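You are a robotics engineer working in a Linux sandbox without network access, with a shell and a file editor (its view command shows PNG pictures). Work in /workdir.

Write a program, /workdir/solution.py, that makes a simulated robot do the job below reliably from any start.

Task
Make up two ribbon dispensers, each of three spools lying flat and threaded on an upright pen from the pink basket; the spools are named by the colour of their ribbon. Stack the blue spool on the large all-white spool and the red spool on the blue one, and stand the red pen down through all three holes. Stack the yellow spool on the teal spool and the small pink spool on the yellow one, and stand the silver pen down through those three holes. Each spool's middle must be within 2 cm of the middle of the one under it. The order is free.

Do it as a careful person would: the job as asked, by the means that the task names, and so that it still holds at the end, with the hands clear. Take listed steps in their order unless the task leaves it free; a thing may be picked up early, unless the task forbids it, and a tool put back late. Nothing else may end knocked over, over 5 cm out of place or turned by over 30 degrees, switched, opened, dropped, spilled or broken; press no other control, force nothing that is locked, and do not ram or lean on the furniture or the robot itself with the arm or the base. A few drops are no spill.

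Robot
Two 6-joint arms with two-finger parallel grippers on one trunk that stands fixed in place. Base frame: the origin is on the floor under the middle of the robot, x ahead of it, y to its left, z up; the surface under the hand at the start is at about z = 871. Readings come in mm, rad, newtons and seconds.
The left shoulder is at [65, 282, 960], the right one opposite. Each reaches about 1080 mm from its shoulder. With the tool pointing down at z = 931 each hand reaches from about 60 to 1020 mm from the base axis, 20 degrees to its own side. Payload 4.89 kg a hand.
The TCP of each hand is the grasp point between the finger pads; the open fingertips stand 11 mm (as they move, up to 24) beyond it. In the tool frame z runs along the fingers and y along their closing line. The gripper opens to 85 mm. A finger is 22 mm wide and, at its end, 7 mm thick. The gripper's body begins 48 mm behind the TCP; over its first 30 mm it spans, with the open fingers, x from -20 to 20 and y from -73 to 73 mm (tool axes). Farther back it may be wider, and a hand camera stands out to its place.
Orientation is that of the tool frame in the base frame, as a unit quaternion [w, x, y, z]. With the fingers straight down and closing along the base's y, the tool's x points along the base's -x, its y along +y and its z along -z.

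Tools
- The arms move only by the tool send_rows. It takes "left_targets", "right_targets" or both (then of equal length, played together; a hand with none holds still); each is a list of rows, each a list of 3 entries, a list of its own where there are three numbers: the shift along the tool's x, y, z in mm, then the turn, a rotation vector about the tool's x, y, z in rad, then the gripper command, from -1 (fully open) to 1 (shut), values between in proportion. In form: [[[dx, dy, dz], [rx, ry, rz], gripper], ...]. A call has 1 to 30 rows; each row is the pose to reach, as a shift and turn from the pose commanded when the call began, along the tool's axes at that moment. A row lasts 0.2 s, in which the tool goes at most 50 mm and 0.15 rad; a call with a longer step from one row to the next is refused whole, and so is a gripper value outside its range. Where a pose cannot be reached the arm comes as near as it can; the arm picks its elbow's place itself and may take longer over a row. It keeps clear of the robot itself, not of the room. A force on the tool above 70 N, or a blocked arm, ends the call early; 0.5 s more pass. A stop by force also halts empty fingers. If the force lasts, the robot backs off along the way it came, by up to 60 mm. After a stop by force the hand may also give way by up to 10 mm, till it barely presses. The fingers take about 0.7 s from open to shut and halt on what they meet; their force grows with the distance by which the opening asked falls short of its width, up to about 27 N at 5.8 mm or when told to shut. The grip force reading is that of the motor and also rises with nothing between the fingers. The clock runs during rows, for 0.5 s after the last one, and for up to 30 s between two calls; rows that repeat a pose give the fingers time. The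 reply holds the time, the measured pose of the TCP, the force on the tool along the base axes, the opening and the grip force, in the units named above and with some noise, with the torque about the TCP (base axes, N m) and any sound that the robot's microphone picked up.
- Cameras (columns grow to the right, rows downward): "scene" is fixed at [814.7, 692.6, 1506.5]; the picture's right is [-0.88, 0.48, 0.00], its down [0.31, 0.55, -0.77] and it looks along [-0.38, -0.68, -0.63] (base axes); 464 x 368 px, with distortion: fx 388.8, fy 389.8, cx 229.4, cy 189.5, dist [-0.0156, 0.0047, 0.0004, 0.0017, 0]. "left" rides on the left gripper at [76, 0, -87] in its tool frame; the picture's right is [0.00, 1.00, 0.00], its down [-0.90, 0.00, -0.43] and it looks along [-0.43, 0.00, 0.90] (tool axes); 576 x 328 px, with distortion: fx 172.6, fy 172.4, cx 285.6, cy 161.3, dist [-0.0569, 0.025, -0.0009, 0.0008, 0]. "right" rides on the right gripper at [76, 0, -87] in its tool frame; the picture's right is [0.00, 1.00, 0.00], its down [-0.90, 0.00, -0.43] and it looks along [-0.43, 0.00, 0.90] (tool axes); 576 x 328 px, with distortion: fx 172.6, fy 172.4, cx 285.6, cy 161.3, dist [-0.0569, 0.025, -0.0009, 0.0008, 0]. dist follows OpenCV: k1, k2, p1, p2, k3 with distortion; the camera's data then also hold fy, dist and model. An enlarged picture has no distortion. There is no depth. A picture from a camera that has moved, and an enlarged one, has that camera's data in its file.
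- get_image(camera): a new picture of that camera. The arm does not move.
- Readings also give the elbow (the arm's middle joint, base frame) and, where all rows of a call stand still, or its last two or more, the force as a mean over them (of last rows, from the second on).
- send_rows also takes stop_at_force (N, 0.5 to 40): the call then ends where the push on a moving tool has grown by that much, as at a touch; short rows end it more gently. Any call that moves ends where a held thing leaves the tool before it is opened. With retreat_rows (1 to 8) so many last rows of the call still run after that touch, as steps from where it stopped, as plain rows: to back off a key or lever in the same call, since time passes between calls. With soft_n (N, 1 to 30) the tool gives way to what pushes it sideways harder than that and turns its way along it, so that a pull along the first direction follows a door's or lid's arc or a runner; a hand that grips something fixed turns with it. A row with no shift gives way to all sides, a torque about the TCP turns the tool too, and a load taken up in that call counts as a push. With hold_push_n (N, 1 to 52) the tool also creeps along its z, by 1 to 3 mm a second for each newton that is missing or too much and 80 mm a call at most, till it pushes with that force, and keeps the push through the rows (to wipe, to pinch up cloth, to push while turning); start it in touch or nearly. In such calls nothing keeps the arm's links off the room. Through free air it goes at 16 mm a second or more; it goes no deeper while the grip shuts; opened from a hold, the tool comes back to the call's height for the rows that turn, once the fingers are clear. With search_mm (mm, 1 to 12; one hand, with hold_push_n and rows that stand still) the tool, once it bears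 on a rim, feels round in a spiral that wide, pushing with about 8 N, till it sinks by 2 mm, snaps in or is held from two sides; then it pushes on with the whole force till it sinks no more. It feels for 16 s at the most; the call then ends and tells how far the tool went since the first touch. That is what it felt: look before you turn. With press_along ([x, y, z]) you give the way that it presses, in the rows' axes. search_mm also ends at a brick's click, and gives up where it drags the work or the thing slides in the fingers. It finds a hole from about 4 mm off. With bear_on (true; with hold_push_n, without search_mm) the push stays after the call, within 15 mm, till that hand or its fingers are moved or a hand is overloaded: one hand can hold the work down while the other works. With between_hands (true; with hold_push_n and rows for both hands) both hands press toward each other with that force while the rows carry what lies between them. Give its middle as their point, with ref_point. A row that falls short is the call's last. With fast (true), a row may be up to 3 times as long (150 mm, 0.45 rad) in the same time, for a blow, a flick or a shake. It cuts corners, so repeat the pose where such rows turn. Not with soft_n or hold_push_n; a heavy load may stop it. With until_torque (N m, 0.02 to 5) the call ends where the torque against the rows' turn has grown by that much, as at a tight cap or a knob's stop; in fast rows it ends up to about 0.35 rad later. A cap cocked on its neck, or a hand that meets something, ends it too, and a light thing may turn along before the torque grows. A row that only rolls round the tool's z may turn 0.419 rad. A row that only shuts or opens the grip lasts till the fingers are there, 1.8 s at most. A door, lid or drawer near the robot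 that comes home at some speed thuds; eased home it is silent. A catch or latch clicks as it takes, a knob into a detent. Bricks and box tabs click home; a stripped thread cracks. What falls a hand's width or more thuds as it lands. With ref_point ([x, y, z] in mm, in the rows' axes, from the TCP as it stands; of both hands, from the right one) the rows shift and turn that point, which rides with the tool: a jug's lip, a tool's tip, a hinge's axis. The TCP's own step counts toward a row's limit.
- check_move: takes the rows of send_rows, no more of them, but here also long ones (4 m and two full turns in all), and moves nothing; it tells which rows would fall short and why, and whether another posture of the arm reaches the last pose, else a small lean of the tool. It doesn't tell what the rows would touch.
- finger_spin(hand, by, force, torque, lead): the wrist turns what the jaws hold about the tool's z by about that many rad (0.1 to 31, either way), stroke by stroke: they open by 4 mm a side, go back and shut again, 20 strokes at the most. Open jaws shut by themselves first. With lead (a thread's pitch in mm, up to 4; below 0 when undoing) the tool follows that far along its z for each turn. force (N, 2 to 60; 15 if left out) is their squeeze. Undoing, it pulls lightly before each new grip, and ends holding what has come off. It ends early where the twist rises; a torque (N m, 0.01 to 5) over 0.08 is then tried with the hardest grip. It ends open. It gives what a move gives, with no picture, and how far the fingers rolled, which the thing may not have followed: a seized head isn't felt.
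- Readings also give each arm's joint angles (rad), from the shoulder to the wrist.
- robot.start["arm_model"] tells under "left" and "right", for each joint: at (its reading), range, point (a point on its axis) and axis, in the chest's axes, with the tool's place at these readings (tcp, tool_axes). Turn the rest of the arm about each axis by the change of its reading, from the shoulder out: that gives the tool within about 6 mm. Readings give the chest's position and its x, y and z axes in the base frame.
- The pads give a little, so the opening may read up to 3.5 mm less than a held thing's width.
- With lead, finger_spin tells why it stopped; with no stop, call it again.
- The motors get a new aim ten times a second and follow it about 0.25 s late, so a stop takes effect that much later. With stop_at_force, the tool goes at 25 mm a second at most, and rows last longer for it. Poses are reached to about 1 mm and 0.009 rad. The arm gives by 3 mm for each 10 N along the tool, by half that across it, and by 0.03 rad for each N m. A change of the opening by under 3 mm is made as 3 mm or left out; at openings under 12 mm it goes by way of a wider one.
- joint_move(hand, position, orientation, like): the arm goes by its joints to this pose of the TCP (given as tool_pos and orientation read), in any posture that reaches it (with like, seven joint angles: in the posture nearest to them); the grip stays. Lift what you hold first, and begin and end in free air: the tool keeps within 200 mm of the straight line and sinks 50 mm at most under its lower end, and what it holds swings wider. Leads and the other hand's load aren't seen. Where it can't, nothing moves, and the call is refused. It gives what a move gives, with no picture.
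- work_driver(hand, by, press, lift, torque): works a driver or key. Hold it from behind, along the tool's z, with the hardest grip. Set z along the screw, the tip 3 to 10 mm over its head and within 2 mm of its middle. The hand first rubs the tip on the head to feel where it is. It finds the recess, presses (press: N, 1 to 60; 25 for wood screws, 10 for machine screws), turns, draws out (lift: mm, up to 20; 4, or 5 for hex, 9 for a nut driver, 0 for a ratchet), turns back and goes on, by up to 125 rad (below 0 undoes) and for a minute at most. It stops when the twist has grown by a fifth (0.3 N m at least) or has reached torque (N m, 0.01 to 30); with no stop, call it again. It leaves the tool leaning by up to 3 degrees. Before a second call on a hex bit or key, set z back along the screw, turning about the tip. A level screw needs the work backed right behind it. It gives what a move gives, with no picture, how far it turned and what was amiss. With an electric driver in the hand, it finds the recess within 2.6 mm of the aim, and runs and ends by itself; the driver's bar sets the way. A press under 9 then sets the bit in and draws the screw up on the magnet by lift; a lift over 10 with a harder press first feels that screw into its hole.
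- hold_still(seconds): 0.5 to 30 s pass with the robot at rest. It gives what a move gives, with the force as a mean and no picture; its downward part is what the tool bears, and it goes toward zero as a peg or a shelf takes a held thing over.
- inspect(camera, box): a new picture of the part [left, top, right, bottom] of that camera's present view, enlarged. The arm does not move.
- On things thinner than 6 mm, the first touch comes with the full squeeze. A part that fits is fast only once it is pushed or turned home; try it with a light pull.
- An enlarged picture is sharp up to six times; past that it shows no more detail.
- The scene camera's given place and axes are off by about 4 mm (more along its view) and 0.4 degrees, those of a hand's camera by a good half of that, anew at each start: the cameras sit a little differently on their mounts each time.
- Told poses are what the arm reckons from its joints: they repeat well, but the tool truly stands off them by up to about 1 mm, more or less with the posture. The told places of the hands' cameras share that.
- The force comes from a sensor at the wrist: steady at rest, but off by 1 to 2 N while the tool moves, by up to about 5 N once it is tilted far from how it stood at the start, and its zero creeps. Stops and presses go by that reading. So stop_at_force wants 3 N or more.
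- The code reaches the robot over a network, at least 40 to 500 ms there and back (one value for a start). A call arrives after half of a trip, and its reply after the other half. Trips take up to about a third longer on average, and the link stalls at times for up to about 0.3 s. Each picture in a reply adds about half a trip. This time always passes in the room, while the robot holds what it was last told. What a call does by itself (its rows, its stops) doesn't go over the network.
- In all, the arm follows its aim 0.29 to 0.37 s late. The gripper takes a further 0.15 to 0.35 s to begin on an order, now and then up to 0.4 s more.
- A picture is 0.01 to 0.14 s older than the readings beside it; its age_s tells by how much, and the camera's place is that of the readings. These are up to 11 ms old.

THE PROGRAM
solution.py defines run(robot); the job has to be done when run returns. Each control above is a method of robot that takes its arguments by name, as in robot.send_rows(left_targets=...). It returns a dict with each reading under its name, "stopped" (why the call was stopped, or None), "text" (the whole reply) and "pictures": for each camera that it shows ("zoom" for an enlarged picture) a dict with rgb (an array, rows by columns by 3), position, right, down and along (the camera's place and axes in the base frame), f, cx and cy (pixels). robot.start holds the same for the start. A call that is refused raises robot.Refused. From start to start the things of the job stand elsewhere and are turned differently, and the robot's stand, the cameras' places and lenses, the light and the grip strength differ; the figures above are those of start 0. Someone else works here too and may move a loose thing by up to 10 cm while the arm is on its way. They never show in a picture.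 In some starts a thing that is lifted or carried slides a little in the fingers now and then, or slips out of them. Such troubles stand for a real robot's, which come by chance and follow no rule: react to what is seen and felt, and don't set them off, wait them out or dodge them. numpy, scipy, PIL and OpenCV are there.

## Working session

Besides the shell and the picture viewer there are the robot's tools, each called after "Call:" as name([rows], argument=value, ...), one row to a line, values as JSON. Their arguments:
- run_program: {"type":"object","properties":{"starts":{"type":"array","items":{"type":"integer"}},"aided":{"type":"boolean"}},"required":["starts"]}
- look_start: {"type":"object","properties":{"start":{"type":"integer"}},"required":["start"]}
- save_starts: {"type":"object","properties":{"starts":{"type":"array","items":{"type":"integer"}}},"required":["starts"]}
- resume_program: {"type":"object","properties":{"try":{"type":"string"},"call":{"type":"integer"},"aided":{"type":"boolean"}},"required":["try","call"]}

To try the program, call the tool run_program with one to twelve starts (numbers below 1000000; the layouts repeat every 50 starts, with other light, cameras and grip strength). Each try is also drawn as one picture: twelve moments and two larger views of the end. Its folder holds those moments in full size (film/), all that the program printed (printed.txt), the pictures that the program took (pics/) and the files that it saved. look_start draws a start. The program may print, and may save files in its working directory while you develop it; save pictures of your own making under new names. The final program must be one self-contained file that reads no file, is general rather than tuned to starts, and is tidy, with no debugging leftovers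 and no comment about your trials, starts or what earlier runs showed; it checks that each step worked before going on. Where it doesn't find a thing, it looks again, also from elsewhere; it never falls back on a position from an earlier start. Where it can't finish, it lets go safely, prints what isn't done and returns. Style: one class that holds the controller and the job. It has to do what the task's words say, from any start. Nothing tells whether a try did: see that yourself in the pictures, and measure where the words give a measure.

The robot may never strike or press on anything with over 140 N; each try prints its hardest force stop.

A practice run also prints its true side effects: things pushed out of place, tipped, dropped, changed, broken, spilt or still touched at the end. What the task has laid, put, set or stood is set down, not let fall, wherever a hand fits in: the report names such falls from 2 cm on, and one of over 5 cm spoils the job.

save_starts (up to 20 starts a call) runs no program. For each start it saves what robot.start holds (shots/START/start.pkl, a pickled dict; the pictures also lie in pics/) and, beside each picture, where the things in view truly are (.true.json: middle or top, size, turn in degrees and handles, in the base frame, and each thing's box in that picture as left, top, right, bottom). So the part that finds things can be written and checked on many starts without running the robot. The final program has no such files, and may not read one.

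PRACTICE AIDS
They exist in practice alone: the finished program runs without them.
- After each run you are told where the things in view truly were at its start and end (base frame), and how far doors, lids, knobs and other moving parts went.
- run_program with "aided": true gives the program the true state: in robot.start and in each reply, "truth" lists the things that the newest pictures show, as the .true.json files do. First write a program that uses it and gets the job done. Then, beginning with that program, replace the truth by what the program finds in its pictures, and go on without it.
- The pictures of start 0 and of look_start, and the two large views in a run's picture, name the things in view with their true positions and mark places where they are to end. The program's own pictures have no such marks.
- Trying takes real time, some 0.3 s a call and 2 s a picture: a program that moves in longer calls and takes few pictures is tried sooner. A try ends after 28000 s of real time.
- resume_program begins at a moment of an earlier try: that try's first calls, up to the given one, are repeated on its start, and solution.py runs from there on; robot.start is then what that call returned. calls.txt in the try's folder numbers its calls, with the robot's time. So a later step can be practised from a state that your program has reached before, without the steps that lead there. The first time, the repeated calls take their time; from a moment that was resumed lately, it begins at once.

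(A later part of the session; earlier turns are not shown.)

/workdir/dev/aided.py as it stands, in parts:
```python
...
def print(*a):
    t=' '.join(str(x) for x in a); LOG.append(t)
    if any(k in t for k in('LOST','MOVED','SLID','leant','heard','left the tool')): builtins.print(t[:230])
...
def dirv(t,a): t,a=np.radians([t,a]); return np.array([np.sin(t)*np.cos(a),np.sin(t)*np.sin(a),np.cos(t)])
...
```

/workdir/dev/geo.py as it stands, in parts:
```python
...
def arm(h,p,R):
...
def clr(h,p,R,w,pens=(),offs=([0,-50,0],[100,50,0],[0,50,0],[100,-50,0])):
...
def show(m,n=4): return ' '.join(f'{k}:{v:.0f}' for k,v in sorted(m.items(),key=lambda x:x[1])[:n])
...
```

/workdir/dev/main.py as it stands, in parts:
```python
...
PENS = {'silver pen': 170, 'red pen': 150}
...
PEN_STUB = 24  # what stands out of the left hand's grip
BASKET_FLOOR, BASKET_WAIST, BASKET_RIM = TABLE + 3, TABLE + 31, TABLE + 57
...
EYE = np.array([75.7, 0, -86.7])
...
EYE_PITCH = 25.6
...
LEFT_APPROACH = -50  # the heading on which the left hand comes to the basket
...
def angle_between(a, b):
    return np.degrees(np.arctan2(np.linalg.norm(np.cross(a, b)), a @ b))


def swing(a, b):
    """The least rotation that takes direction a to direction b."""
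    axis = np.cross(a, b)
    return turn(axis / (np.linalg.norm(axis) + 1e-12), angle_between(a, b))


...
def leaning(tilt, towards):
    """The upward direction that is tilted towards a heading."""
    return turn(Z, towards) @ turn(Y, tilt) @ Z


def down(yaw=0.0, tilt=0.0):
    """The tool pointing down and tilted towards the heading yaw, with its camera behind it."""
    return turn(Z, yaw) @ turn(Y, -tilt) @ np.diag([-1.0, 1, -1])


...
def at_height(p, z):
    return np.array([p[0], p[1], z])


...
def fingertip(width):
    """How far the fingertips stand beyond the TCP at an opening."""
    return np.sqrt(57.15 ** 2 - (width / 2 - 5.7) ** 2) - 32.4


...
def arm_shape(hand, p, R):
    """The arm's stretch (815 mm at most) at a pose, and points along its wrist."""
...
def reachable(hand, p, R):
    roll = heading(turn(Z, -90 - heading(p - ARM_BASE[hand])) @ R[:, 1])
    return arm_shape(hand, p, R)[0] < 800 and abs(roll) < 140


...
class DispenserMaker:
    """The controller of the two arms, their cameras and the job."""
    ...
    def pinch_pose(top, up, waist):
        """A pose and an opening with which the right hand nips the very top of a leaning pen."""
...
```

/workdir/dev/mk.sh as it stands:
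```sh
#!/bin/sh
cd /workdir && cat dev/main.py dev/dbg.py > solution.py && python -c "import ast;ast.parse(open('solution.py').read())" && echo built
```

View /workdir/start0/pics/000_scene.png

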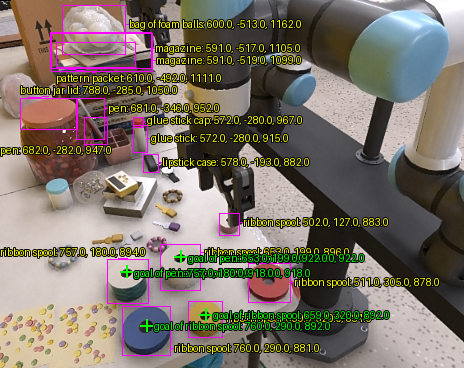

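```bash
cd /workdir && cat > tmp/c1.py <<'E'
import sys; sys.path.insert(0,'/workdir/dev')
import geo, main as M, numpy as np
from main import *
np.set_printoptions(precision=0,suppress=True)
def lf(hand,at,towards,elevation,distance):
    R = down(towards, 100 - elevation - EYE_PITCH)
    p = at + distance * leaning(90 - elevation, towards + 180) - R @ EYE
    return p,R
for h,p,R in (('left',np.array([700,200,950.]),down(-30,30)),('right',np.array([600,-200,1000.]),down(-100,30))):
    P,d,_=geo.arm(h,p,R); s,pts=arm_shape(h,p,R); print(h,d,s,P[24],pts[-1],P[36],pts[4])
mid=np.array([665,-290,BASKET_RIM+35.])
for way in ((-15, 42), (-60, 42), (-110, 42),(-100, 55), (-45, 60), (-20, 52)):
    p,R=lf('right',mid,*way,290); print(way,p,geo.show(geo.clr('right',p,R,85)),reachable('right',p,R))
for off in ([0,-50,0],[100,50,0],[0,50,0],[100,-50,0]):
  for way in ((-40, 65), (-85, 55), (-10, 70)):
    p,R=lf('right',np.array([690,-260,BASKET_RIM]),*way,380); print(off,way,p,geo.show(geo.clr('right',p-off,R,85,offs=[off])))
for name,(c,d,L) in {'silver':geo.PENS['silver'],'red':(np.array([682,-282,947.]),geo.dirv(20,12),150),'red3':(np.array([682,-282,947.]),geo.dirv(20,3),150)}.items():
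    top=c+d*L/2; foot=c-d*L/2; waist=foot+d*(BASKET_WAIST-foot[2])/d[2]
    p,R,w,held=DispenserMaker.pinch_pose(top,d,waist)
    print(name,top,foot,waist,p,w,held*100)
    for q in (p+[-20,70,70],p-40*R[:,2],p): print('   ',q,geo.show(geo.clr('right',q,R,w),5))
    print('   shut',geo.show(geo.clr('right',p,R,9),5))
for name,(foot,up,L) in {'silver':(np.array([668,-333,875.]),geo.dirv(22,115),170),'red':(np.array([662,-301,875.]),geo.dirv(24,95),150)}.items():
    lean = np.degrees(np.arcsin(up @ leaning(90, LEFT_APPROACH + 180)))
    top = foot + L * up
    R = swing(Z, up) @ down(LEFT_APPROACH, np.clip(58 - lean, 27, 42))
    p = top - PEN_STUB * up - (fingertip(9) - 13) * R[:, 2]
    ready = p - 100 * R[:, 2]
    print(name,lean,angle_between(R[:,2],-Z))
    for q in (at_height(ready + 80 * Y, 1130),ready,p,p+72*up): print('   ',q,geo.show(geo.clr('left',q,R,30),5))
E
python tmp/c1.py
```

```text
left 478.61366665806923 478.6648534328391 [ 512.  392. 1114.] [ 512.  392. 1114.] [ 506.  265. 1114.] [ 506.  265. 1114.]
right 611.720078048259 611.7601277358374 [ 572. -233. 1237.] [ 572. -233. 1237.] [ 530. -113. 1237.] [ 530. -113. 1237.]
(-15, 42) [ 563. -263. 1124.] hand-jar:30 hand-bag:40 pad-bag:55 hand-pile:89 True
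(-60, 42) [ 612. -199. 1124.] hand-jar:30 pad-jar:112 arm-bag:118 reach:125 True
(-110, 42) [ 701. -191. 1124.] reach:-63 hand-jar:30 pad-jar:57 arm-bag:61 True
(-100, 55) [ 676. -225. 1144.] reach:5 hand-jar:30 pad-jar:75 arm-bag:84 True
(-45, 60) [ 630. -255. 1149.] hand-jar:30 hand-bag:60 pad-bag:74 pad-jar:103 True
(-20, 52) [ 594. -264. 1140.] hand-jar:30 hand-bag:38 pad-bag:55 pad-pile:95 True
[0, -50, 0] (-40, 65) [ 635. -214. 1199.] hand-jar:30 hand-bag:146 reach:147 pad-bag:162
[0, -50, 0] (-85, 55) [ 680. -143. 1183.] hand-jar:30 reach:62 pad-jar:172 arm-bag:193
[0, -50, 0] (-10, 70) [ 643. -252. 1204.] hand-jar:30 hand-bag:100 pad-bag:116 reach:141
[100, 50, 0] (-40, 65) [ 635. -214. 1199.] hand-jar:30 hand-bag:57 pad-bag:65 pad-pile:129
[100, 50, 0] (-85, 55) [ 680. -143. 1183.] hand-jar:30 reach:62 pad-jar:163 pad-bag:165
[100, 50, 0] (-10, 70) [ 643. -252. 1204.] pad-bag:16 hand-bag:25 hand-jar:30 pad-pile:101
[0, 50, 0] (-40, 65) [ 635. -214. 1199.] hand-jar:30 hand-bag:50 pad-bag:62 pad-pile:129
[0, 50, 0] (-85, 55) [ 680. -143. 1183.] hand-jar:30 reach:62 pad-jar:122 arm-bag:146
[0, 50, 0] (-10, 70) [ 643. -252. 1204.] pad-bag:16 hand-bag:24 hand-jar:30 pad-pile:101
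[100, -50, 0] (-40, 65) [ 635. -214. 1199.] hand-jar:30 reach:147 hand-bag:149 pad-bag:163
[100, -50, 0] (-85, 55) [ 680. -143. 1183.] hand-jar:30 reach:62 pad-jar:211 arm-bag:232
[100, -50, 0] (-10, 70) [ 643. -252. 1204.] hand-jar:30 hand-bag:100 pad-bag:116 reach:141
silver [ 705. -378. 1027.] [ 657. -314.  877.] [ 665. -325.  902.] [ 688. -364. 1035.] 62 [ 14. -34.  93.]
    [ 668. -294. 1105.] reach:3 pad-jar:27 hand-jar:30 hand-bag:44 arm-bag:47
    [ 700. -358. 1073.] reach:5 hand-bag:13 hand-jar:18 arm-bag:20 pad-pile:21
    [ 688. -364. 1035.] hand-jar:10 hand-bag:10 pad-pile:10 hand-pile:11 arm-bag:22
   shut hand-bag:10 hand-jar:11 hand-pile:12 pad-pile:17 arm-bag:22
red [ 707. -277. 1017.] [ 657. -287.  877.] [ 666. -285.  902.] [ 695. -275. 1024.] 22 [33.  7. 94.]
    [ 675. -205. 1094.] hand-jar:30 pad-jar:56 reach:61 arm-bag:78 hand-bag:112
    [ 694. -271. 1064.] pad-jar:18 hand-jar:27 hand-bag:48 arm-bag:50 reach:80
    [ 695. -275. 1024.] pad-jar:2 hand-jar:10 arm-bag:10 hand-bag:45 pad-basket:69
   shut pad-jar:2 hand-jar:10 arm-bag:10 hand-bag:48 pad-basket:70
red3 [ 708. -281. 1017.] [ 656. -283.  877.] [ 666. -283.  902.] [ 695. -280. 1024.] 22 [34.  2. 94.]
    [ 675. -210. 1094.] hand-jar:30 pad-jar:53 reach:67 arm-bag:77 hand-bag:101
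    [ 694. -279. 1064.] pad-jar:17 hand-jar:27 hand-bag:33 arm-bag:52 hand-pile:73
    [ 695. -280. 1024.] pad-jar:2 hand-jar:8 arm-bag:12 hand-bag:36 hand-pile:68
   shut pad-jar:2 hand-jar:8 arm-bag:12 hand-bag:39 hand-pile:69
silver 21.21337398259578 58.27313988818472
    [ 590. -126. 1130.] pad-jar:172 pad-glue:176 reach:182 pad-basket:202 hand-glue:204
    [ 590. -206. 1069.] pad-glue:82 hand-glue:110 pad-jar:115 pad-basket:122 hand-jar:141
    [ 639. -275. 1017.] pad-jar:37 hand-glue:40 pad-glue:46 hand-jar:54 pad-basket:65
    [ 628. -251. 1083.] pad-jar:67 reach:83 hand-jar:93 pad-glue:94 pad-bag:97
red 19.46185113760284 59.53666693233413
    [ 610.  -86. 1130.] pad-jar:186 reach:188 pad-glue:207 pad-basket:222 hand-glue:234
    [ 610. -166. 1047.] pad-glue:94 pad-jar:110 pad-basket:111 hand-glue:120 hand-jar:142
    [ 653. -241.  996.] pad-jar:24 hand-glue:36 pad-basket:42 hand-jar:48 pad-glue:48
    [ 650. -212. 1062.] pad-jar:58 hand-jar:85 pad-glue:94 reach:97 hand-glue:104
```

```bash
cd /workdir && sh dev/mk.sh
```

```text
built
```

Call:
run_program(starts=[50,51], aided=true)

```text
start 50: the program ran to its end; ended at 365 s after 179 calls; force stops 0; side effects: none; picture: runs/010_start50/film.png
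truly, at the start (base frame, mm): ribbon spool middle [760.0, 290.0, 881.0], turned -90.0 degrees; ribbon spool middle [653.0, 199.0, 896.0], turned -153.0 degrees; ribbon spool middle [511.0, 305.0, 878.0], turned -136.0 degrees; ribbon spool middle [659.0, 320.0, 881.0], turned 121.0 degrees; ribbon spool middle [757.0, 180.0, 894.0], turned 88.0 degrees; ribbon spool middle [502.0, 127.0, 883.0], turned 163.0 degrees; pen middle [681.0, -346.0, 952.0], turned -98.0 degrees; pen middle [682.0, -282.0, 947.0], turned -91.0 degrees; glue stick cap middle [572.0, -280.0, 967.0], turned -90.0 degrees; glue stick middle [572.0, -280.0, 915.0], turned -90.0 degrees; pattern packet middle [610.0, -492.0, 1111.0], turned -76.0 degrees; bag of foam balls middle [600.0, -513.0, 1162.0], turned -90.0 degrees; button jar lid middle [788.0, -285.0, 1050.0], turned -90.0 degrees; lipstick case middle [578.0, -193.0, 882.0], turned -96.0 degrees; magazine middle [591.0, -517.0, 1105.0], turned -88.0 degrees; magazine middle [591.0, -519.0, 1099.0], turned -94.0 degrees
truly, at the end (base frame, mm): ribbon spool middle [653.0, 199.0, 931.0], turned -88.0 degrees; ribbon spool middle [653.0, 199.0, 896.0], turned -153.0 degrees; ribbon spool middle [654.0, 198.0, 948.0], turned -136.0 degrees; ribbon spool middle [758.0, 179.0, 926.0], turned 121.0 degrees; ribbon spool middle [757.0, 180.0, 894.0], turned 88.0 degrees; ribbon spool middle [759.0, 179.0, 948.0], turned 164.0 degrees; pen middle [758.0, 179.0, 956.0], turned -75.0 degrees; pen middle [653.0, 199.0, 946.0], turned -65.0 degrees; bag of foam balls middle [600.0, -513.0, 1162.0], turned -90.0 degrees; glue stick cap middle [572.0, -280.0, 967.0], turned -90.0 degrees; pattern packet middle [610.0, -492.0, 1111.0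], turned -76.0 degrees; magazine middle [591.0, -517.0, 1105.0], turned -88.0 degrees; magazine middle [591.0, -519.0, 1099.0], turned -94.0 degrees; magazine middle [591.0, -527.0, 1091.0], turned -94.0 degrees; book middle [587.0, -527.0, 1069.0], turned -90.0 degrees; magazine middle [595.0, -507.0, 1048.0], turned -94.0 degrees
end calls 179 pics 52 sim 365 standing ['silver pen', 'red pen'] {'transfer': 4, 'locate': 0, 'lean_over': 2, 'sight_pen': 3, 'pick_up_pen': 0}

start 51: the program ran to its end; ended at 386 s after 175 calls; force stops 0; side effects: none; picture: runs/010_start51/film.png
truly, at the start (base frame, mm): ribbon spool middle [851.0, 258.0, 881.0], turned -5.0 degrees; ribbon spool middle [679.0, 179.0, 896.0], turned 92.0 degrees; ribbon spool middle [620.0, 280.0, 878.0], turned -90.0 degrees; ribbon spool middle [761.0, 212.0, 881.0], turned 90.0 degrees; ribbon spool middle [870.0, 160.0, 893.0], turned -90.0 degrees; ribbon spool middle [613.0, 80.0, 883.0], turned 179.0 degrees; pen middle [781.0, -346.0, 952.0], turned -98.0 degrees; pen middle [782.0, -282.0, 947.0], turned -91.0 degrees; glue stick cap middle [672.0, -280.0, 967.0], turned -90.0 degrees; bag of foam balls middle [700.0, -513.0, 1162.0], turned -90.0 degrees; pattern packet middle [710.0, -492.0, 1111.0], turned -76.0 degrees; magazine middle [691.0, -517.0, 1105.0], turned -88.0 degrees; magazine middle [691.0, -519.0, 1099.0], turned -94.0 degrees; glue stick middle [672.0, -280.0, 915.0], turned -90.0 degrees; magazine middle [691.0, -527.0, 1091.0], turned -94.0 degrees; magazine middle [695.0, -507.0, 1048.0], turned -94.0 degrees
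truly, at the end (base frame, mm): ribbon spool middle [680.0, 179.0, 931.0], turned -4.0 degrees; ribbon spool middle [679.0, 179.0, 896.0], turned 92.0 degrees; ribbon spool middle [681.0, 178.0, 948.0], turned -85.0 degrees; ribbon spool middle [870.0, 159.0, 926.0], turned 89.0 degrees; ribbon spool middle [870.0, 160.0, 893.0], turned -90.0 degrees; ribbon spool middle [871.0, 160.0, 948.0], turned 174.0 degrees; pen middle [870.0, 160.0, 956.0], turned -79.0 degrees; pen middle [675.0, 183.0, 946.0], turned -69.0 degrees; glue stick cap middle [672.0, -280.0, 967.0], turned -90.0 degrees; bag of foam balls middle [700.0, -513.0, 1162.0], turned -90.0 degrees; pattern packet middle [710.0, -492.0, 1111.0], turned -76.0 degrees; magazine middle [691.0, -517.0, 1105.0], turned -88.0 degrees; magazine middle [691.0, -519.0, 1099.0], turned -94.0 degrees; magazine middle [691.0, -527.0, 1091.0], turned -94.0 degrees; book middle [687.0, -527.0, 1069.0], turned -90.0 degrees; magazine middle [695.0, -507.0, 1048.0], turned -94.0 degrees
end calls 175 pics 50 sim 386 standing ['silver pen', 'red pen'] {'transfer': 4, 'locate': 0, 'lean_over': 2, 'sight_pen': 2, 'pick_up_pen': 0}
```

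```bash
cd /workdir && grep -v '^#' runs/010_start50/log.txt | grep -v fit_face | cut -c1-260
```

```text
> survey
      TRUE magazine [591.0, -519.0, 1099.0] -> [591.0, -517.0, 1105.0] tilt 0 yaw -88.0
      TRUE key [723.0, 58.0, 876.0] -> [611.0, 2.0, 876.0] tilt 0 yaw -70.0
      TRUE key [611.0, 2.0, 876.0] -> [762.0, 33.0, 876.0] tilt 0 yaw -20.0
      TRUE wired bead ring [669.0, 101.0, 877.0] -> [576.0, -35.0, 877.0] tilt 0 yaw -90.0
   = calibrate -> None [([ 2.32,  0.95,  4.35,  0.31,  0.47, -2.36]), ([-1.82,  0.92,  0.76,  1.48,  1.73, -3.26]), ('teal', ([-0.51, -0.59])), ('yellow', ([0.52, 0.35])), ('pink', ([-0.86,  1.33])), ('white', ([-0.27,  0.23])), ('blue', ([ 0.32, -0.35])), ('r
> stack yellow teal
>> transfer yellow teal
>>> pick_spool yellow [756.5 179.4 936. ]
   = plan_transfer yellow [756.49 179.41 936.  ] -> [0, -40, -40] 
      TRUE wired bead ring [576.0, -35.0, 877.0] -> [669.0, 101.0, 877.0] tilt 0 yaw -70.0
      TRUE key [762.0, 33.0, 876.0] -> [723.0, 58.0, 876.0] tilt 0 yaw 10.0
   = note_spool teal [755.68 179.99 917.43] [-0.  0.  1.] -> None ('teal', ([756.78, 178.61, 916.  ]), 'ERR', ([-0.22, -1.39, -0.5 ]))
   = note_spool yellow [659.31 319.98 890.03] [ 0. -0.  1.] -> None ('yellow', ([659.08, 320.19, 891.  ]), 'ERR', ([0.08, 0.19, 0.  ]))
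   = note_spool pink [502.96 132.69 899.36] [0. 0. 1.] -> None ('pink', ([500.88, 127.87, 895.  ]), 'ERR', ([-1.12,  0.87,  0.  ]))
   = note_spool blue [760.21 289.38 890.78] [-0.  0.  1.] -> None ('blue', ([760.05, 289.46, 891.  ]), 'ERR', ([ 0.05, -0.54,  0.  ]))
   = note_spool red [511.22 306.07 885.19] [ 0. -0.  1.] -> None ('red', ([511.14, 306.02, 885.  ]), 'ERR', ([0.14, 1.02, 0.  ]))
      TRUE key [723.0, 58.0, 876.0] -> [762.0, 33.0, 876.0] tilt 0 yaw -20.0
   = note_spool yellow [659.26 320.45 891.37] [ 0. -0.  1.] -> None ('yellow', ([659.41, 320.31, 891.  ]), 'ERR', ([0.41, 0.31, 0.  ]))
   = pick_spool -> -40 
>>> put_spool yellow teal [756.5 179.4 936. ] -40
      TRUE yellow [659.0, 320.0, 881.0] -> [805.0, 237.0, 938.0] tilt 0 yaw 121.0
      TRUE sticker sheet [858.0, 238.0, 871.0] -> [962.0, 194.0, 872.0] tilt 0 yaw -102.0
      TRUE wired bead ring [669.0, 101.0, 877.0] -> [858.0, 37.0, 877.0] tilt 0 yaw -50.0
      TRUE key [762.0, 33.0, 876.0] -> [629.0, 52.0, 876.0] tilt 0 yaw -50.0
   = note_spool teal [756.54 180.85 917.16] [-0. -0.  1.] -> None ('teal', ([756.59, 179.81, 916.  ]), 'ERR', ([-0.41, -0.19, -0.5 ]))
   = put_spool -> True 
      TRUE yellow [805.0, 237.0, 938.0] -> [758.0, 179.0, 926.0] tilt 1 yaw 121.0
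      TRUE key [629.0, 52.0, 876.0] -> [611.0, 2.0, 876.0] tilt 0 yaw -70.0
   = note_spool yellow [757.4  179.38 936.67] [-0.   -0.01  1.  ] -> None ('yellow', ([757.68, 179.14, 936.  ]), 'ERR', ([-0.32,  0.14,  0.  ]))
> stack blue white
>> transfer blue white
>>> pick_spool blue [652.7 199.2 941. ]
   = plan_transfer blue [652.73 199.23 941.  ] -> [0, -50, -50] 
      TRUE key [611.0, 2.0, 876.0] -> [629.0, 52.0, 876.0] tilt 0 yaw -50.0
   = note_spool white [653.18 200.31 921.53] [-0.  0.  1.] -> None ('white', ([652.97, 199.82, 921.  ]), 'ERR', ([-0.03,  0.82,  0.  ]))
   = note_spool blue [760.62 290.43 890.9 ] [ 0. -0.  1.] -> None ('blue', ([760.59, 290.46, 891.  ]), 'ERR', ([0.59, 0.46, 0.  ]))
   = note_spool blue [759.96 290.29 891.35] [ 0. -0.  1.] -> None ('blue', ([760.09, 290.13, 891.  ]), 'ERR', ([0.09, 0.13, 0.  ]))
   = pick_spool -> -50 
>>> put_spool blue white [652.7 199.2 941. ] -50
      TRUE blue [760.0, 290.0, 881.0] -> [720.0, 255.0, 957.0] tilt 0 yaw -89.0
      TRUE key [629.0, 52.0, 876.0] -> [611.0, 2.0, 876.0] tilt 0 yaw -70.0
   = note_spool white [653.   199.89 921.22] [ 0. -0.  1.] -> None ('white', ([652.96, 199.69, 921.  ]), 'ERR', ([-0.04,  0.69,  0.  ]))
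   = put_spool -> True 
      TRUE blue [720.0, 255.0, 957.0] -> [653.0, 199.0, 931.0] tilt 0 yaw -88.0
      TRUE sticker sheet [962.0, 194.0, 872.0] -> [858.0, 238.0, 871.0] tilt 0 yaw -110.0
   = note_spool blue [652.88 199.63 941.66] [ 0.   -0.01  1.  ] -> None ('blue', ([653.12, 199.33, 941.  ]), 'ERR', ([0.12, 0.33, 0.  ]))
> stack pink yellow
>> transfer pink yellow
>>> pick_spool pink [757.7 179.1 960. ]
   = plan_transfer pink [757.68 179.14 960.  ] -> [0, -10, -10] 
      TRUE key [611.0, 2.0, 876.0] -> [762.0, 33.0, 876.0] tilt 0 yaw -20.0
      TRUE wired bead ring [858.0, 37.0, 877.0] -> [576.0, -35.0, 877.0] tilt 0 yaw -90.0
   = note_spool pink [502.04 127.36 895.92] [-0.  0.  1.] -> None ('pink', ([502.4 , 127.29, 895.  ]), 'ERR', ([0.4 , 0.29, 0.  ]))
   = note_spool red [512.44 305.44 885.24] [ 0. -0.  1.] -> None ('red', ([512.55, 305.64, 885.  ]), 'ERR', ([1.55, 0.64, 0.  ]))
   = note_spool pink [501.35 127.55 896.25] [ 0. -0.  1.] -> None ('pink', ([502.04, 127.41, 895.  ]), 'ERR', ([0.04, 0.41, 0.  ]))
   = pick_spool -> -10 
>>> put_spool pink yellow [757.7 179.1 960. ] -10
      TRUE pink [502.0, 127.0, 883.0] -> [746.0, 112.0, 964.0] tilt 0 yaw 164.0
      TRUE key [762.0, 33.0, 876.0] -> [611.0, 2.0, 876.0] tilt 0 yaw -70.0
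      TRUE wired bead ring [576.0, -35.0, 877.0] -> [858.0, 37.0, 877.0] tilt 0 yaw -50.0
   = note_spool yellow [757.41 178.68 937.4 ] [-0. -0.  1.] -> None ('yellow', ([758.32, 179.25, 936.  ]), 'ERR', ([0.32, 0.25, 0.  ]))
   = put_spool -> True 
      TRUE pink [746.0, 112.0, 964.0] -> [759.0, 179.0, 948.0] tilt 1 yaw 164.0
      TRUE sticker sheet [858.0, 238.0, 871.0] -> [962.0, 194.0, 872.0] tilt 0 yaw -102.0
   = note_spool pink [758.7  179.39 961.81] [-0.01 -0.01  1.  ] -> None ('pink', ([759.66, 179.21, 960.  ]), 'ERR', ([0.66, 0.21, 0.  ]))
> stack red blue
>> transfer red blue
>>> pick_spool red [653.1 199.3 955. ]
   = plan_transfer red [653.12 199.33 955.  ] -> [0, -10, -10] 
      TRUE wired bead ring [858.0, 37.0, 877.0] -> [669.0, 101.0, 877.0] tilt 0 yaw -70.0
      TRUE key [611.0, 2.0, 876.0] -> [629.0, 52.0, 876.0] tilt 0 yaw -50.0
      TRUE magazine [591.0, -517.0, 1105.0] -> [591.0, -527.0, 1091.0] tilt 0 yaw -94.0
   = note_spool blue [651.29 199.09 942.2 ] [-0. -0.  1.] -> None ('blue', ([652.79, 198.23, 941.  ]), 'ERR', ([-0.21, -0.77,  0.  ]))
   = note_spool red [511.77 305.13 884.07] [ 0. -0.  1.] -> None ('red', ([511.48, 305.19, 885.  ]), 'ERR', ([0.48, 0.19, 0.  ]))
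      TRUE key [629.0, 52.0, 876.0] -> [723.0, 58.0, 876.0] tilt 0 yaw 10.0
      TRUE magazine [591.0, -527.0, 1091.0] -> [591.0, -517.0, 1105.0] tilt 0 yaw -88.0
   = note_spool red [510.91 305.3  885.73] [ 0. -0.  1.] -> None ('red', ([511.31, 305.22, 885.  ]), 'ERR', ([0.31, 0.22, 0.  ]))
   = pick_spool -> -10 
>>> put_spool red blue [653.1 199.3 955. ] -10
      TRUE red [511.0, 305.0, 878.0] -> [668.0, 285.0, 960.0] tilt 0 yaw -136.0
      TRUE sticker sheet [962.0, 194.0, 872.0] -> [858.0, 238.0, 871.0] tilt 0 yaw -110.0
      TRUE key [723.0, 58.0, 876.0] -> [611.0, 2.0, 876.0] tilt 0 yaw -70.0
   = note_spool blue [652.41 199.27 941.01] [ 0. -0.  1.] -> None ('blue', ([652.42, 199.26, 941.  ]), 'ERR', ([-0.58,  0.26,  0.  ]))
   = put_spool -> True 
      TRUE red [668.0, 285.0, 960.0] -> [654.0, 198.0, 948.0] tilt 0 yaw -136.0
      TRUE wired bead ring [669.0, 101.0, 877.0] -> [858.0, 37.0, 877.0] tilt 0 yaw -50.0
   = note_spool red [653.83 198.89 955.72] [ 0.01 -0.    1.  ] -> None ('red', ([654.21, 198.81, 955.  ]), 'ERR', ([0.21, 0.81, 0.  ]))
> draw_from_basket silver pen
>> find_in_basket silver pen
>>> find_basket
   = spot_basket [ 690. -260.  928.] 170 -> (np.float32(0.4674292), ([ 643.5, -288.5,  926. ]), -3) 
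   = spot_basket [ 643.5 -288.5  926. ] 40 -> (np.float32(0.44011563), ([ 643.5, -288.5,  926. ]), -3) 
   = spot_basket [ 643.5 -288.5  926. ] 40 -> (np.float32(0.5097706), ([ 642. , -288.5,  926. ]), -3) 
   = spot_basket [ 643.5 -288.5  926. ] 40 -> (np.float32(0.28355694), ([ 643.5, -287. ,  926. ]), -3) 
   = best_bar silver pen -> ((0.7516614261840794), ([ 671.3 , -334.3 ,  927.72]), ([ 696.98, -372.52, 1018.14])) 
   = find_in_basket -> (([ 656.53, -312.31,  875.72]), ([ 0.25, -0.38,  0.89])) ('ERR', ([-2.96,  1.66, -0.53]), 'tilt 27.0', 28, 'az -56')
>> lean_over silver pen [ 656.5 -312.3  875.7] [ 0.3 -0.4  0.9]
   = sideways_error right silver pen [ 681.84 -349.99  964.83] [ 698.29 -374.47 1022.75] -> [ 0.93 -0.29 -0.22] 
>> find_in_basket silver pen
      TRUE silver pen [681.0, -346.0, 952.0] -> [653.0, -303.0, 956.0] tilt 20 yaw -100.0
   = spot_basket [ 642.  -288.5  926. ] 40 -> (np.float32(0.44572815), ([ 643.5, -288.5,  926. ]), -3) 
   = spot_basket [ 642.  -288.5  926. ] 40 -> (np.float32(0.5223497), ([ 642. , -288.5,  926. ]), -3) 
   = spot_basket [ 642.  -288.5  926. ] 40 -> (np.float32(0.28196725), ([ 643.5, -287. ,  926. ]), -3) 
   = best_bar silver pen -> ((0.4572847294120271), ([ 653.79, -311.25,  929.1 ]), ([ 641.24, -276.67, 1027.94])) 
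   = find_in_basket -> (([ 660.61, -330.06,  875.33]), ([-0.12,  0.33,  0.94])) ('ERR', ([-2.5 ,  0.81, -1.01]), 'tilt 20.4', 20, 'az 110')
   = sideways_error left silver pen [ 651.69 -305.47  945.62] [ 642.17 -279.24 1020.59] -> [ 1.74  1.4  -0.27] 
   = draw_from_basket -> (([ 91.63,  -0.  , 125.4 ]), ([-0.63,  0.  , -0.78])) 
> thread silver pen
   = threading_yaw [759.66 179.21 960.  ] -> -20 
>> sight_pen silver pen pink 55
      TRUE silver pen [653.0, -303.0, 956.0] -> [761.0, 179.0, 1069.0] tilt 1 yaw -72.0
      TRUE wired bead ring [858.0, 37.0, 877.0] -> [669.0, 101.0, 877.0] tilt 0 yaw -70.0
      TRUE key [611.0, 2.0, 876.0] -> [629.0, 52.0, 876.0] tilt 0 yaw -50.0
   = note_spool pink [758.5  180.42 962.61] [-0. -0.  1.] -> None ('pink', ([757.16, 180.92, 965.  ]), 'ERR', ([-1.84,  1.92,  5.  ]))
      TRUE key [629.0, 52.0, 876.0] -> [611.0, 2.0, 876.0] tilt 0 yaw -70.0
   = best_bar silver pen -> ((0.7837642299417535), ([758.09, 180.88, 999.79]), ([ 759.38,  179.79, 1104.38])) 
   = sight_pen -> (([ 92.29,   1.66, 126.32]), ([-0.64, -0.01, -0.77])) ('tip-hole', ([ 0.71,  0.15, 16.8 ]), ('ERR', ([-2.08,  1.18, -2.22]), 'tilt 0.9', 1, 'az -40'))
>> check silver pen
      TRUE silver pen [761.0, 179.0, 1069.0] -> [758.0, 179.0, 956.0] tilt 0 yaw -75.0
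      TRUE magazine [591.0, -517.0, 1105.0] -> [591.0, -527.0, 1091.0] tilt 0 yaw -94.0
   = note_spool pink [758.57 182.29 964.38] [0. 0. 1.] -> None ('pink', ([758.4 , 182.75, 965.  ]), 'ERR', ([-0.6 ,  3.75,  5.  ]))
      TRUE key [611.0, 2.0, 876.0] -> [723.0, 58.0, 876.0] tilt 0 yaw 10.0
      TRUE magazine [591.0, -527.0, 1091.0] -> [591.0, -519.0, 1099.0] tilt 0 yaw -94.0
   = note_spool pink [756.62 179.05 963.85] [-0. -0.  1.] -> None ('pink', ([755.75, 178.92, 965.  ]), 'ERR', ([-3.25, -0.08,  5.  ]))
   = best_bar silver pen -> ((0.647569006664819), ([758.87, 179.74, 970.93]), ([ 758.39,  179.38, 1033.02])) 
   = check -> None ['silver pen']
> draw_from_basket red pen
>> find_in_basket red pen
      TRUE magazine [591.0, -519.0, 1099.0] -> [591.0, -517.0, 1105.0] tilt 0 yaw -88.0
   = spot_basket [ 642.  -288.5  926. ] 40 -> (np.float32(0.44439232), ([ 643.5, -287. ,  926. ]), -3) 
   = spot_basket [ 642.  -288.5  926. ] 40 -> (np.float32(0.5420117), ([ 643.5, -287. ,  926. ]), -3) 
   = spot_basket [ 642.  -288.5  926. ] 40 -> (np.float32(0.24690484), ([ 643.5, -287. ,  926. ]), -3) 
   = best_bar red pen -> ((0.7843640522313785), ([ 673.39, -281.58,  926.06]), ([ 701.8 , -277.9 , 1004.07])) 
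   = find_in_basket -> (([ 654.9 , -283.97,  875.31]), ([0.34, 0.04, 0.94])) ('ERR', ([-1.46,  1.34, -1.29]), 'tilt 20.2', 20, 'az 7')
>> lean_over red pen [ 654.9 -284.   875.3] [0.3 0.  0.9]
   = sideways_error right red pen [ 682.25 -280.43  950.41] [ 704.47 -277.56 1011.42] -> [-0.03 -0.5   0.03] 
>> find_in_basket red pen
      TRUE red pen [682.0, -282.0, 947.0] -> [646.0, -272.0, 941.0] tilt 31 yaw -98.0
   = spot_basket [ 643.5 -287.   926. ] 40 -> (np.float32(0.37056094), ([ 643.5, -287. ,  926. ]), -3) 
   = spot_basket [ 643.5 -287.   926. ] 40 -> (np.float32(0.43572655), ([ 643.5, -287. ,  926. ]), -3) 
   = spot_basket [ 643.5 -287.   926. ] 40 -> (np.float32(0.26909927), ([ 645., -287.,  926.]), -3) 
   = best_bar red pen -> ((0.6176260154917932), ([ 648.93, -276.18,  928.36]), ([ 622.76, -247.3 ,  996.94])) 
   = find_in_basket -> (([ 668.96, -298.28,  875.88]), ([-0.33,  0.37,  0.87])) ('ERR', ([-1.92,  1.18,  0.08]), 'tilt 29.6', 31, 'az 132')
   = sideways_error left red pen [ 644.08 -270.82  941.08] [ 624.17 -248.85  993.25] -> [1.34 1.13 0.04] 
   = draw_from_basket -> (([ 59.96,   0.  , 122.56]), ([-0.48, -0.  , -0.88])) 
> thread red pen
   = threading_yaw [654.21 198.81 955.  ] -> -20 
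>> sight_pen red pen red 55
      TRUE red pen [646.0, -272.0, 941.0] -> [656.0, 198.0, 1054.0] tilt 1 yaw -64.0
      TRUE key [723.0, 58.0, 876.0] -> [762.0, 33.0, 876.0] tilt 0 yaw -20.0
   = note_spool red [654.49 199.3  955.32] [ 0. -0.  1.] -> None ('red', ([654.66, 199.24, 955.  ]), 'ERR', ([0.66, 1.24, 0.  ]))
      TRUE wired bead ring [669.0, 101.0, 877.0] -> [576.0, -35.0, 877.0] tilt 0 yaw -90.0
   = best_bar red pen -> ((0.8850656619889713), ([658.84, 198.09, 997.63]), ([ 656.9 ,  198.09, 1082.49])) 
   = sight_pen -> (([ 54.52,   0.6 , 125.86]), ([-0.45, -0.  , -0.89])) ('tip-hole', ([ 4.6 , -1.15, 24.64]), ('ERR', ([1.54, 0.09, 0.62]), 'tilt 1.3', 1, 'az 180'))
   = threading_yaw [654.66 199.24 955.  ] -> -20 
>> sight_pen red pen red 55
      TRUE red pen [656.0, 198.0, 1054.0] -> [654.0, 199.0, 1054.0] tilt 0 yaw -65.0
   = note_spool red [653.95 199.36 955.38] [ 0. -0.  1.] -> None ('red', ([654.15, 199.28, 955.  ]), 'ERR', ([0.15, 1.28, 0.  ]))
   = best_bar red pen -> ((0.8705656576782483), ([654.01, 199.71, 997.41]), ([ 654.49,  199.57, 1080.41])) 
   = sight_pen -> (([ 55.48,   0.79, 125.37]), ([-0.46, -0.  , -0.89])) ('tip-hole', ([-0.24,  0.46, 24.41]), ('ERR', ([0.34, 0.61, 0.41]), 'tilt 0.3', 0, 'az -16'))
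>> check red pen
      TRUE red pen [654.0, 199.0, 1054.0] -> [653.0, 199.0, 946.0] tilt 0 yaw -65.0
      TRUE magazine [591.0, -517.0, 1105.0] -> [591.0, -527.0, 1091.0] tilt 0 yaw -94.0
      TRUE wired bead ring [576.0, -35.0, 877.0] -> [669.0, 101.0, 877.0] tilt 0 yaw -70.0
   = note_spool red [654.48 198.93 955.11] [0. 0. 1.] -> None ('red', ([654.51, 198.86, 955.  ]), 'ERR', ([0.51, 0.86, 0.  ]))
      TRUE key [762.0, 33.0, 876.0] -> [611.0, 2.0, 876.0] tilt 0 yaw -70.0
      TRUE magazine [591.0, -527.0, 1091.0] -> [591.0, -519.0, 1099.0] tilt 0 yaw -94.0
   = note_spool red [653.68 198.56 955.9 ] [0. 0. 1.] -> None ('red', ([654.37, 198.67, 955.  ]), 'ERR', ([0.37, 0.67, 0.  ]))
   = best_bar red pen -> ((0.6136103227324118), ([654.07, 199.13, 959.7 ]), ([ 653.58,  198.75, 1015.14])) 
   = check -> None ['silver pen', 'red pen']
> check silver pen
      TRUE magazine [591.0, -519.0, 1099.0] -> [591.0, -527.0, 1091.0] tilt 0 yaw -94.0
   = note_spool pink [758.68 181.91 964.15] [-0.  0.  1.] -> None ('pink', ([758.45, 182.52, 965.  ]), 'ERR', ([-0.55,  3.52,  5.  ]))
      TRUE key [611.0, 2.0, 876.0] -> [723.0, 58.0, 876.0] tilt 0 yaw 10.0
      TRUE magazine [591.0, -527.0, 1091.0] -> [591.0, -519.0, 1099.0] tilt 0 yaw -94.0
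   = note_spool pink [756.69 179.07 963.91] [-0. -0.  1.] -> None ('pink', ([755.86, 178.95, 965.  ]), 'ERR', ([-3.14, -0.05,  5.  ]))
   = best_bar silver pen -> ((0.6317069292637575), ([758.97, 179.78, 970.93]), ([ 758.23,  179.52, 1033.02])) 
   = check -> None ['silver pen', 'red pen']
> finish
end calls 179 pics 52 sim 365 standing ['silver pen', 'red pen'] {'transfer': 4, 'locate': 0, 'lean_over': 2, 'sight_pen': 3, 'pick_up_pen': 0}
```

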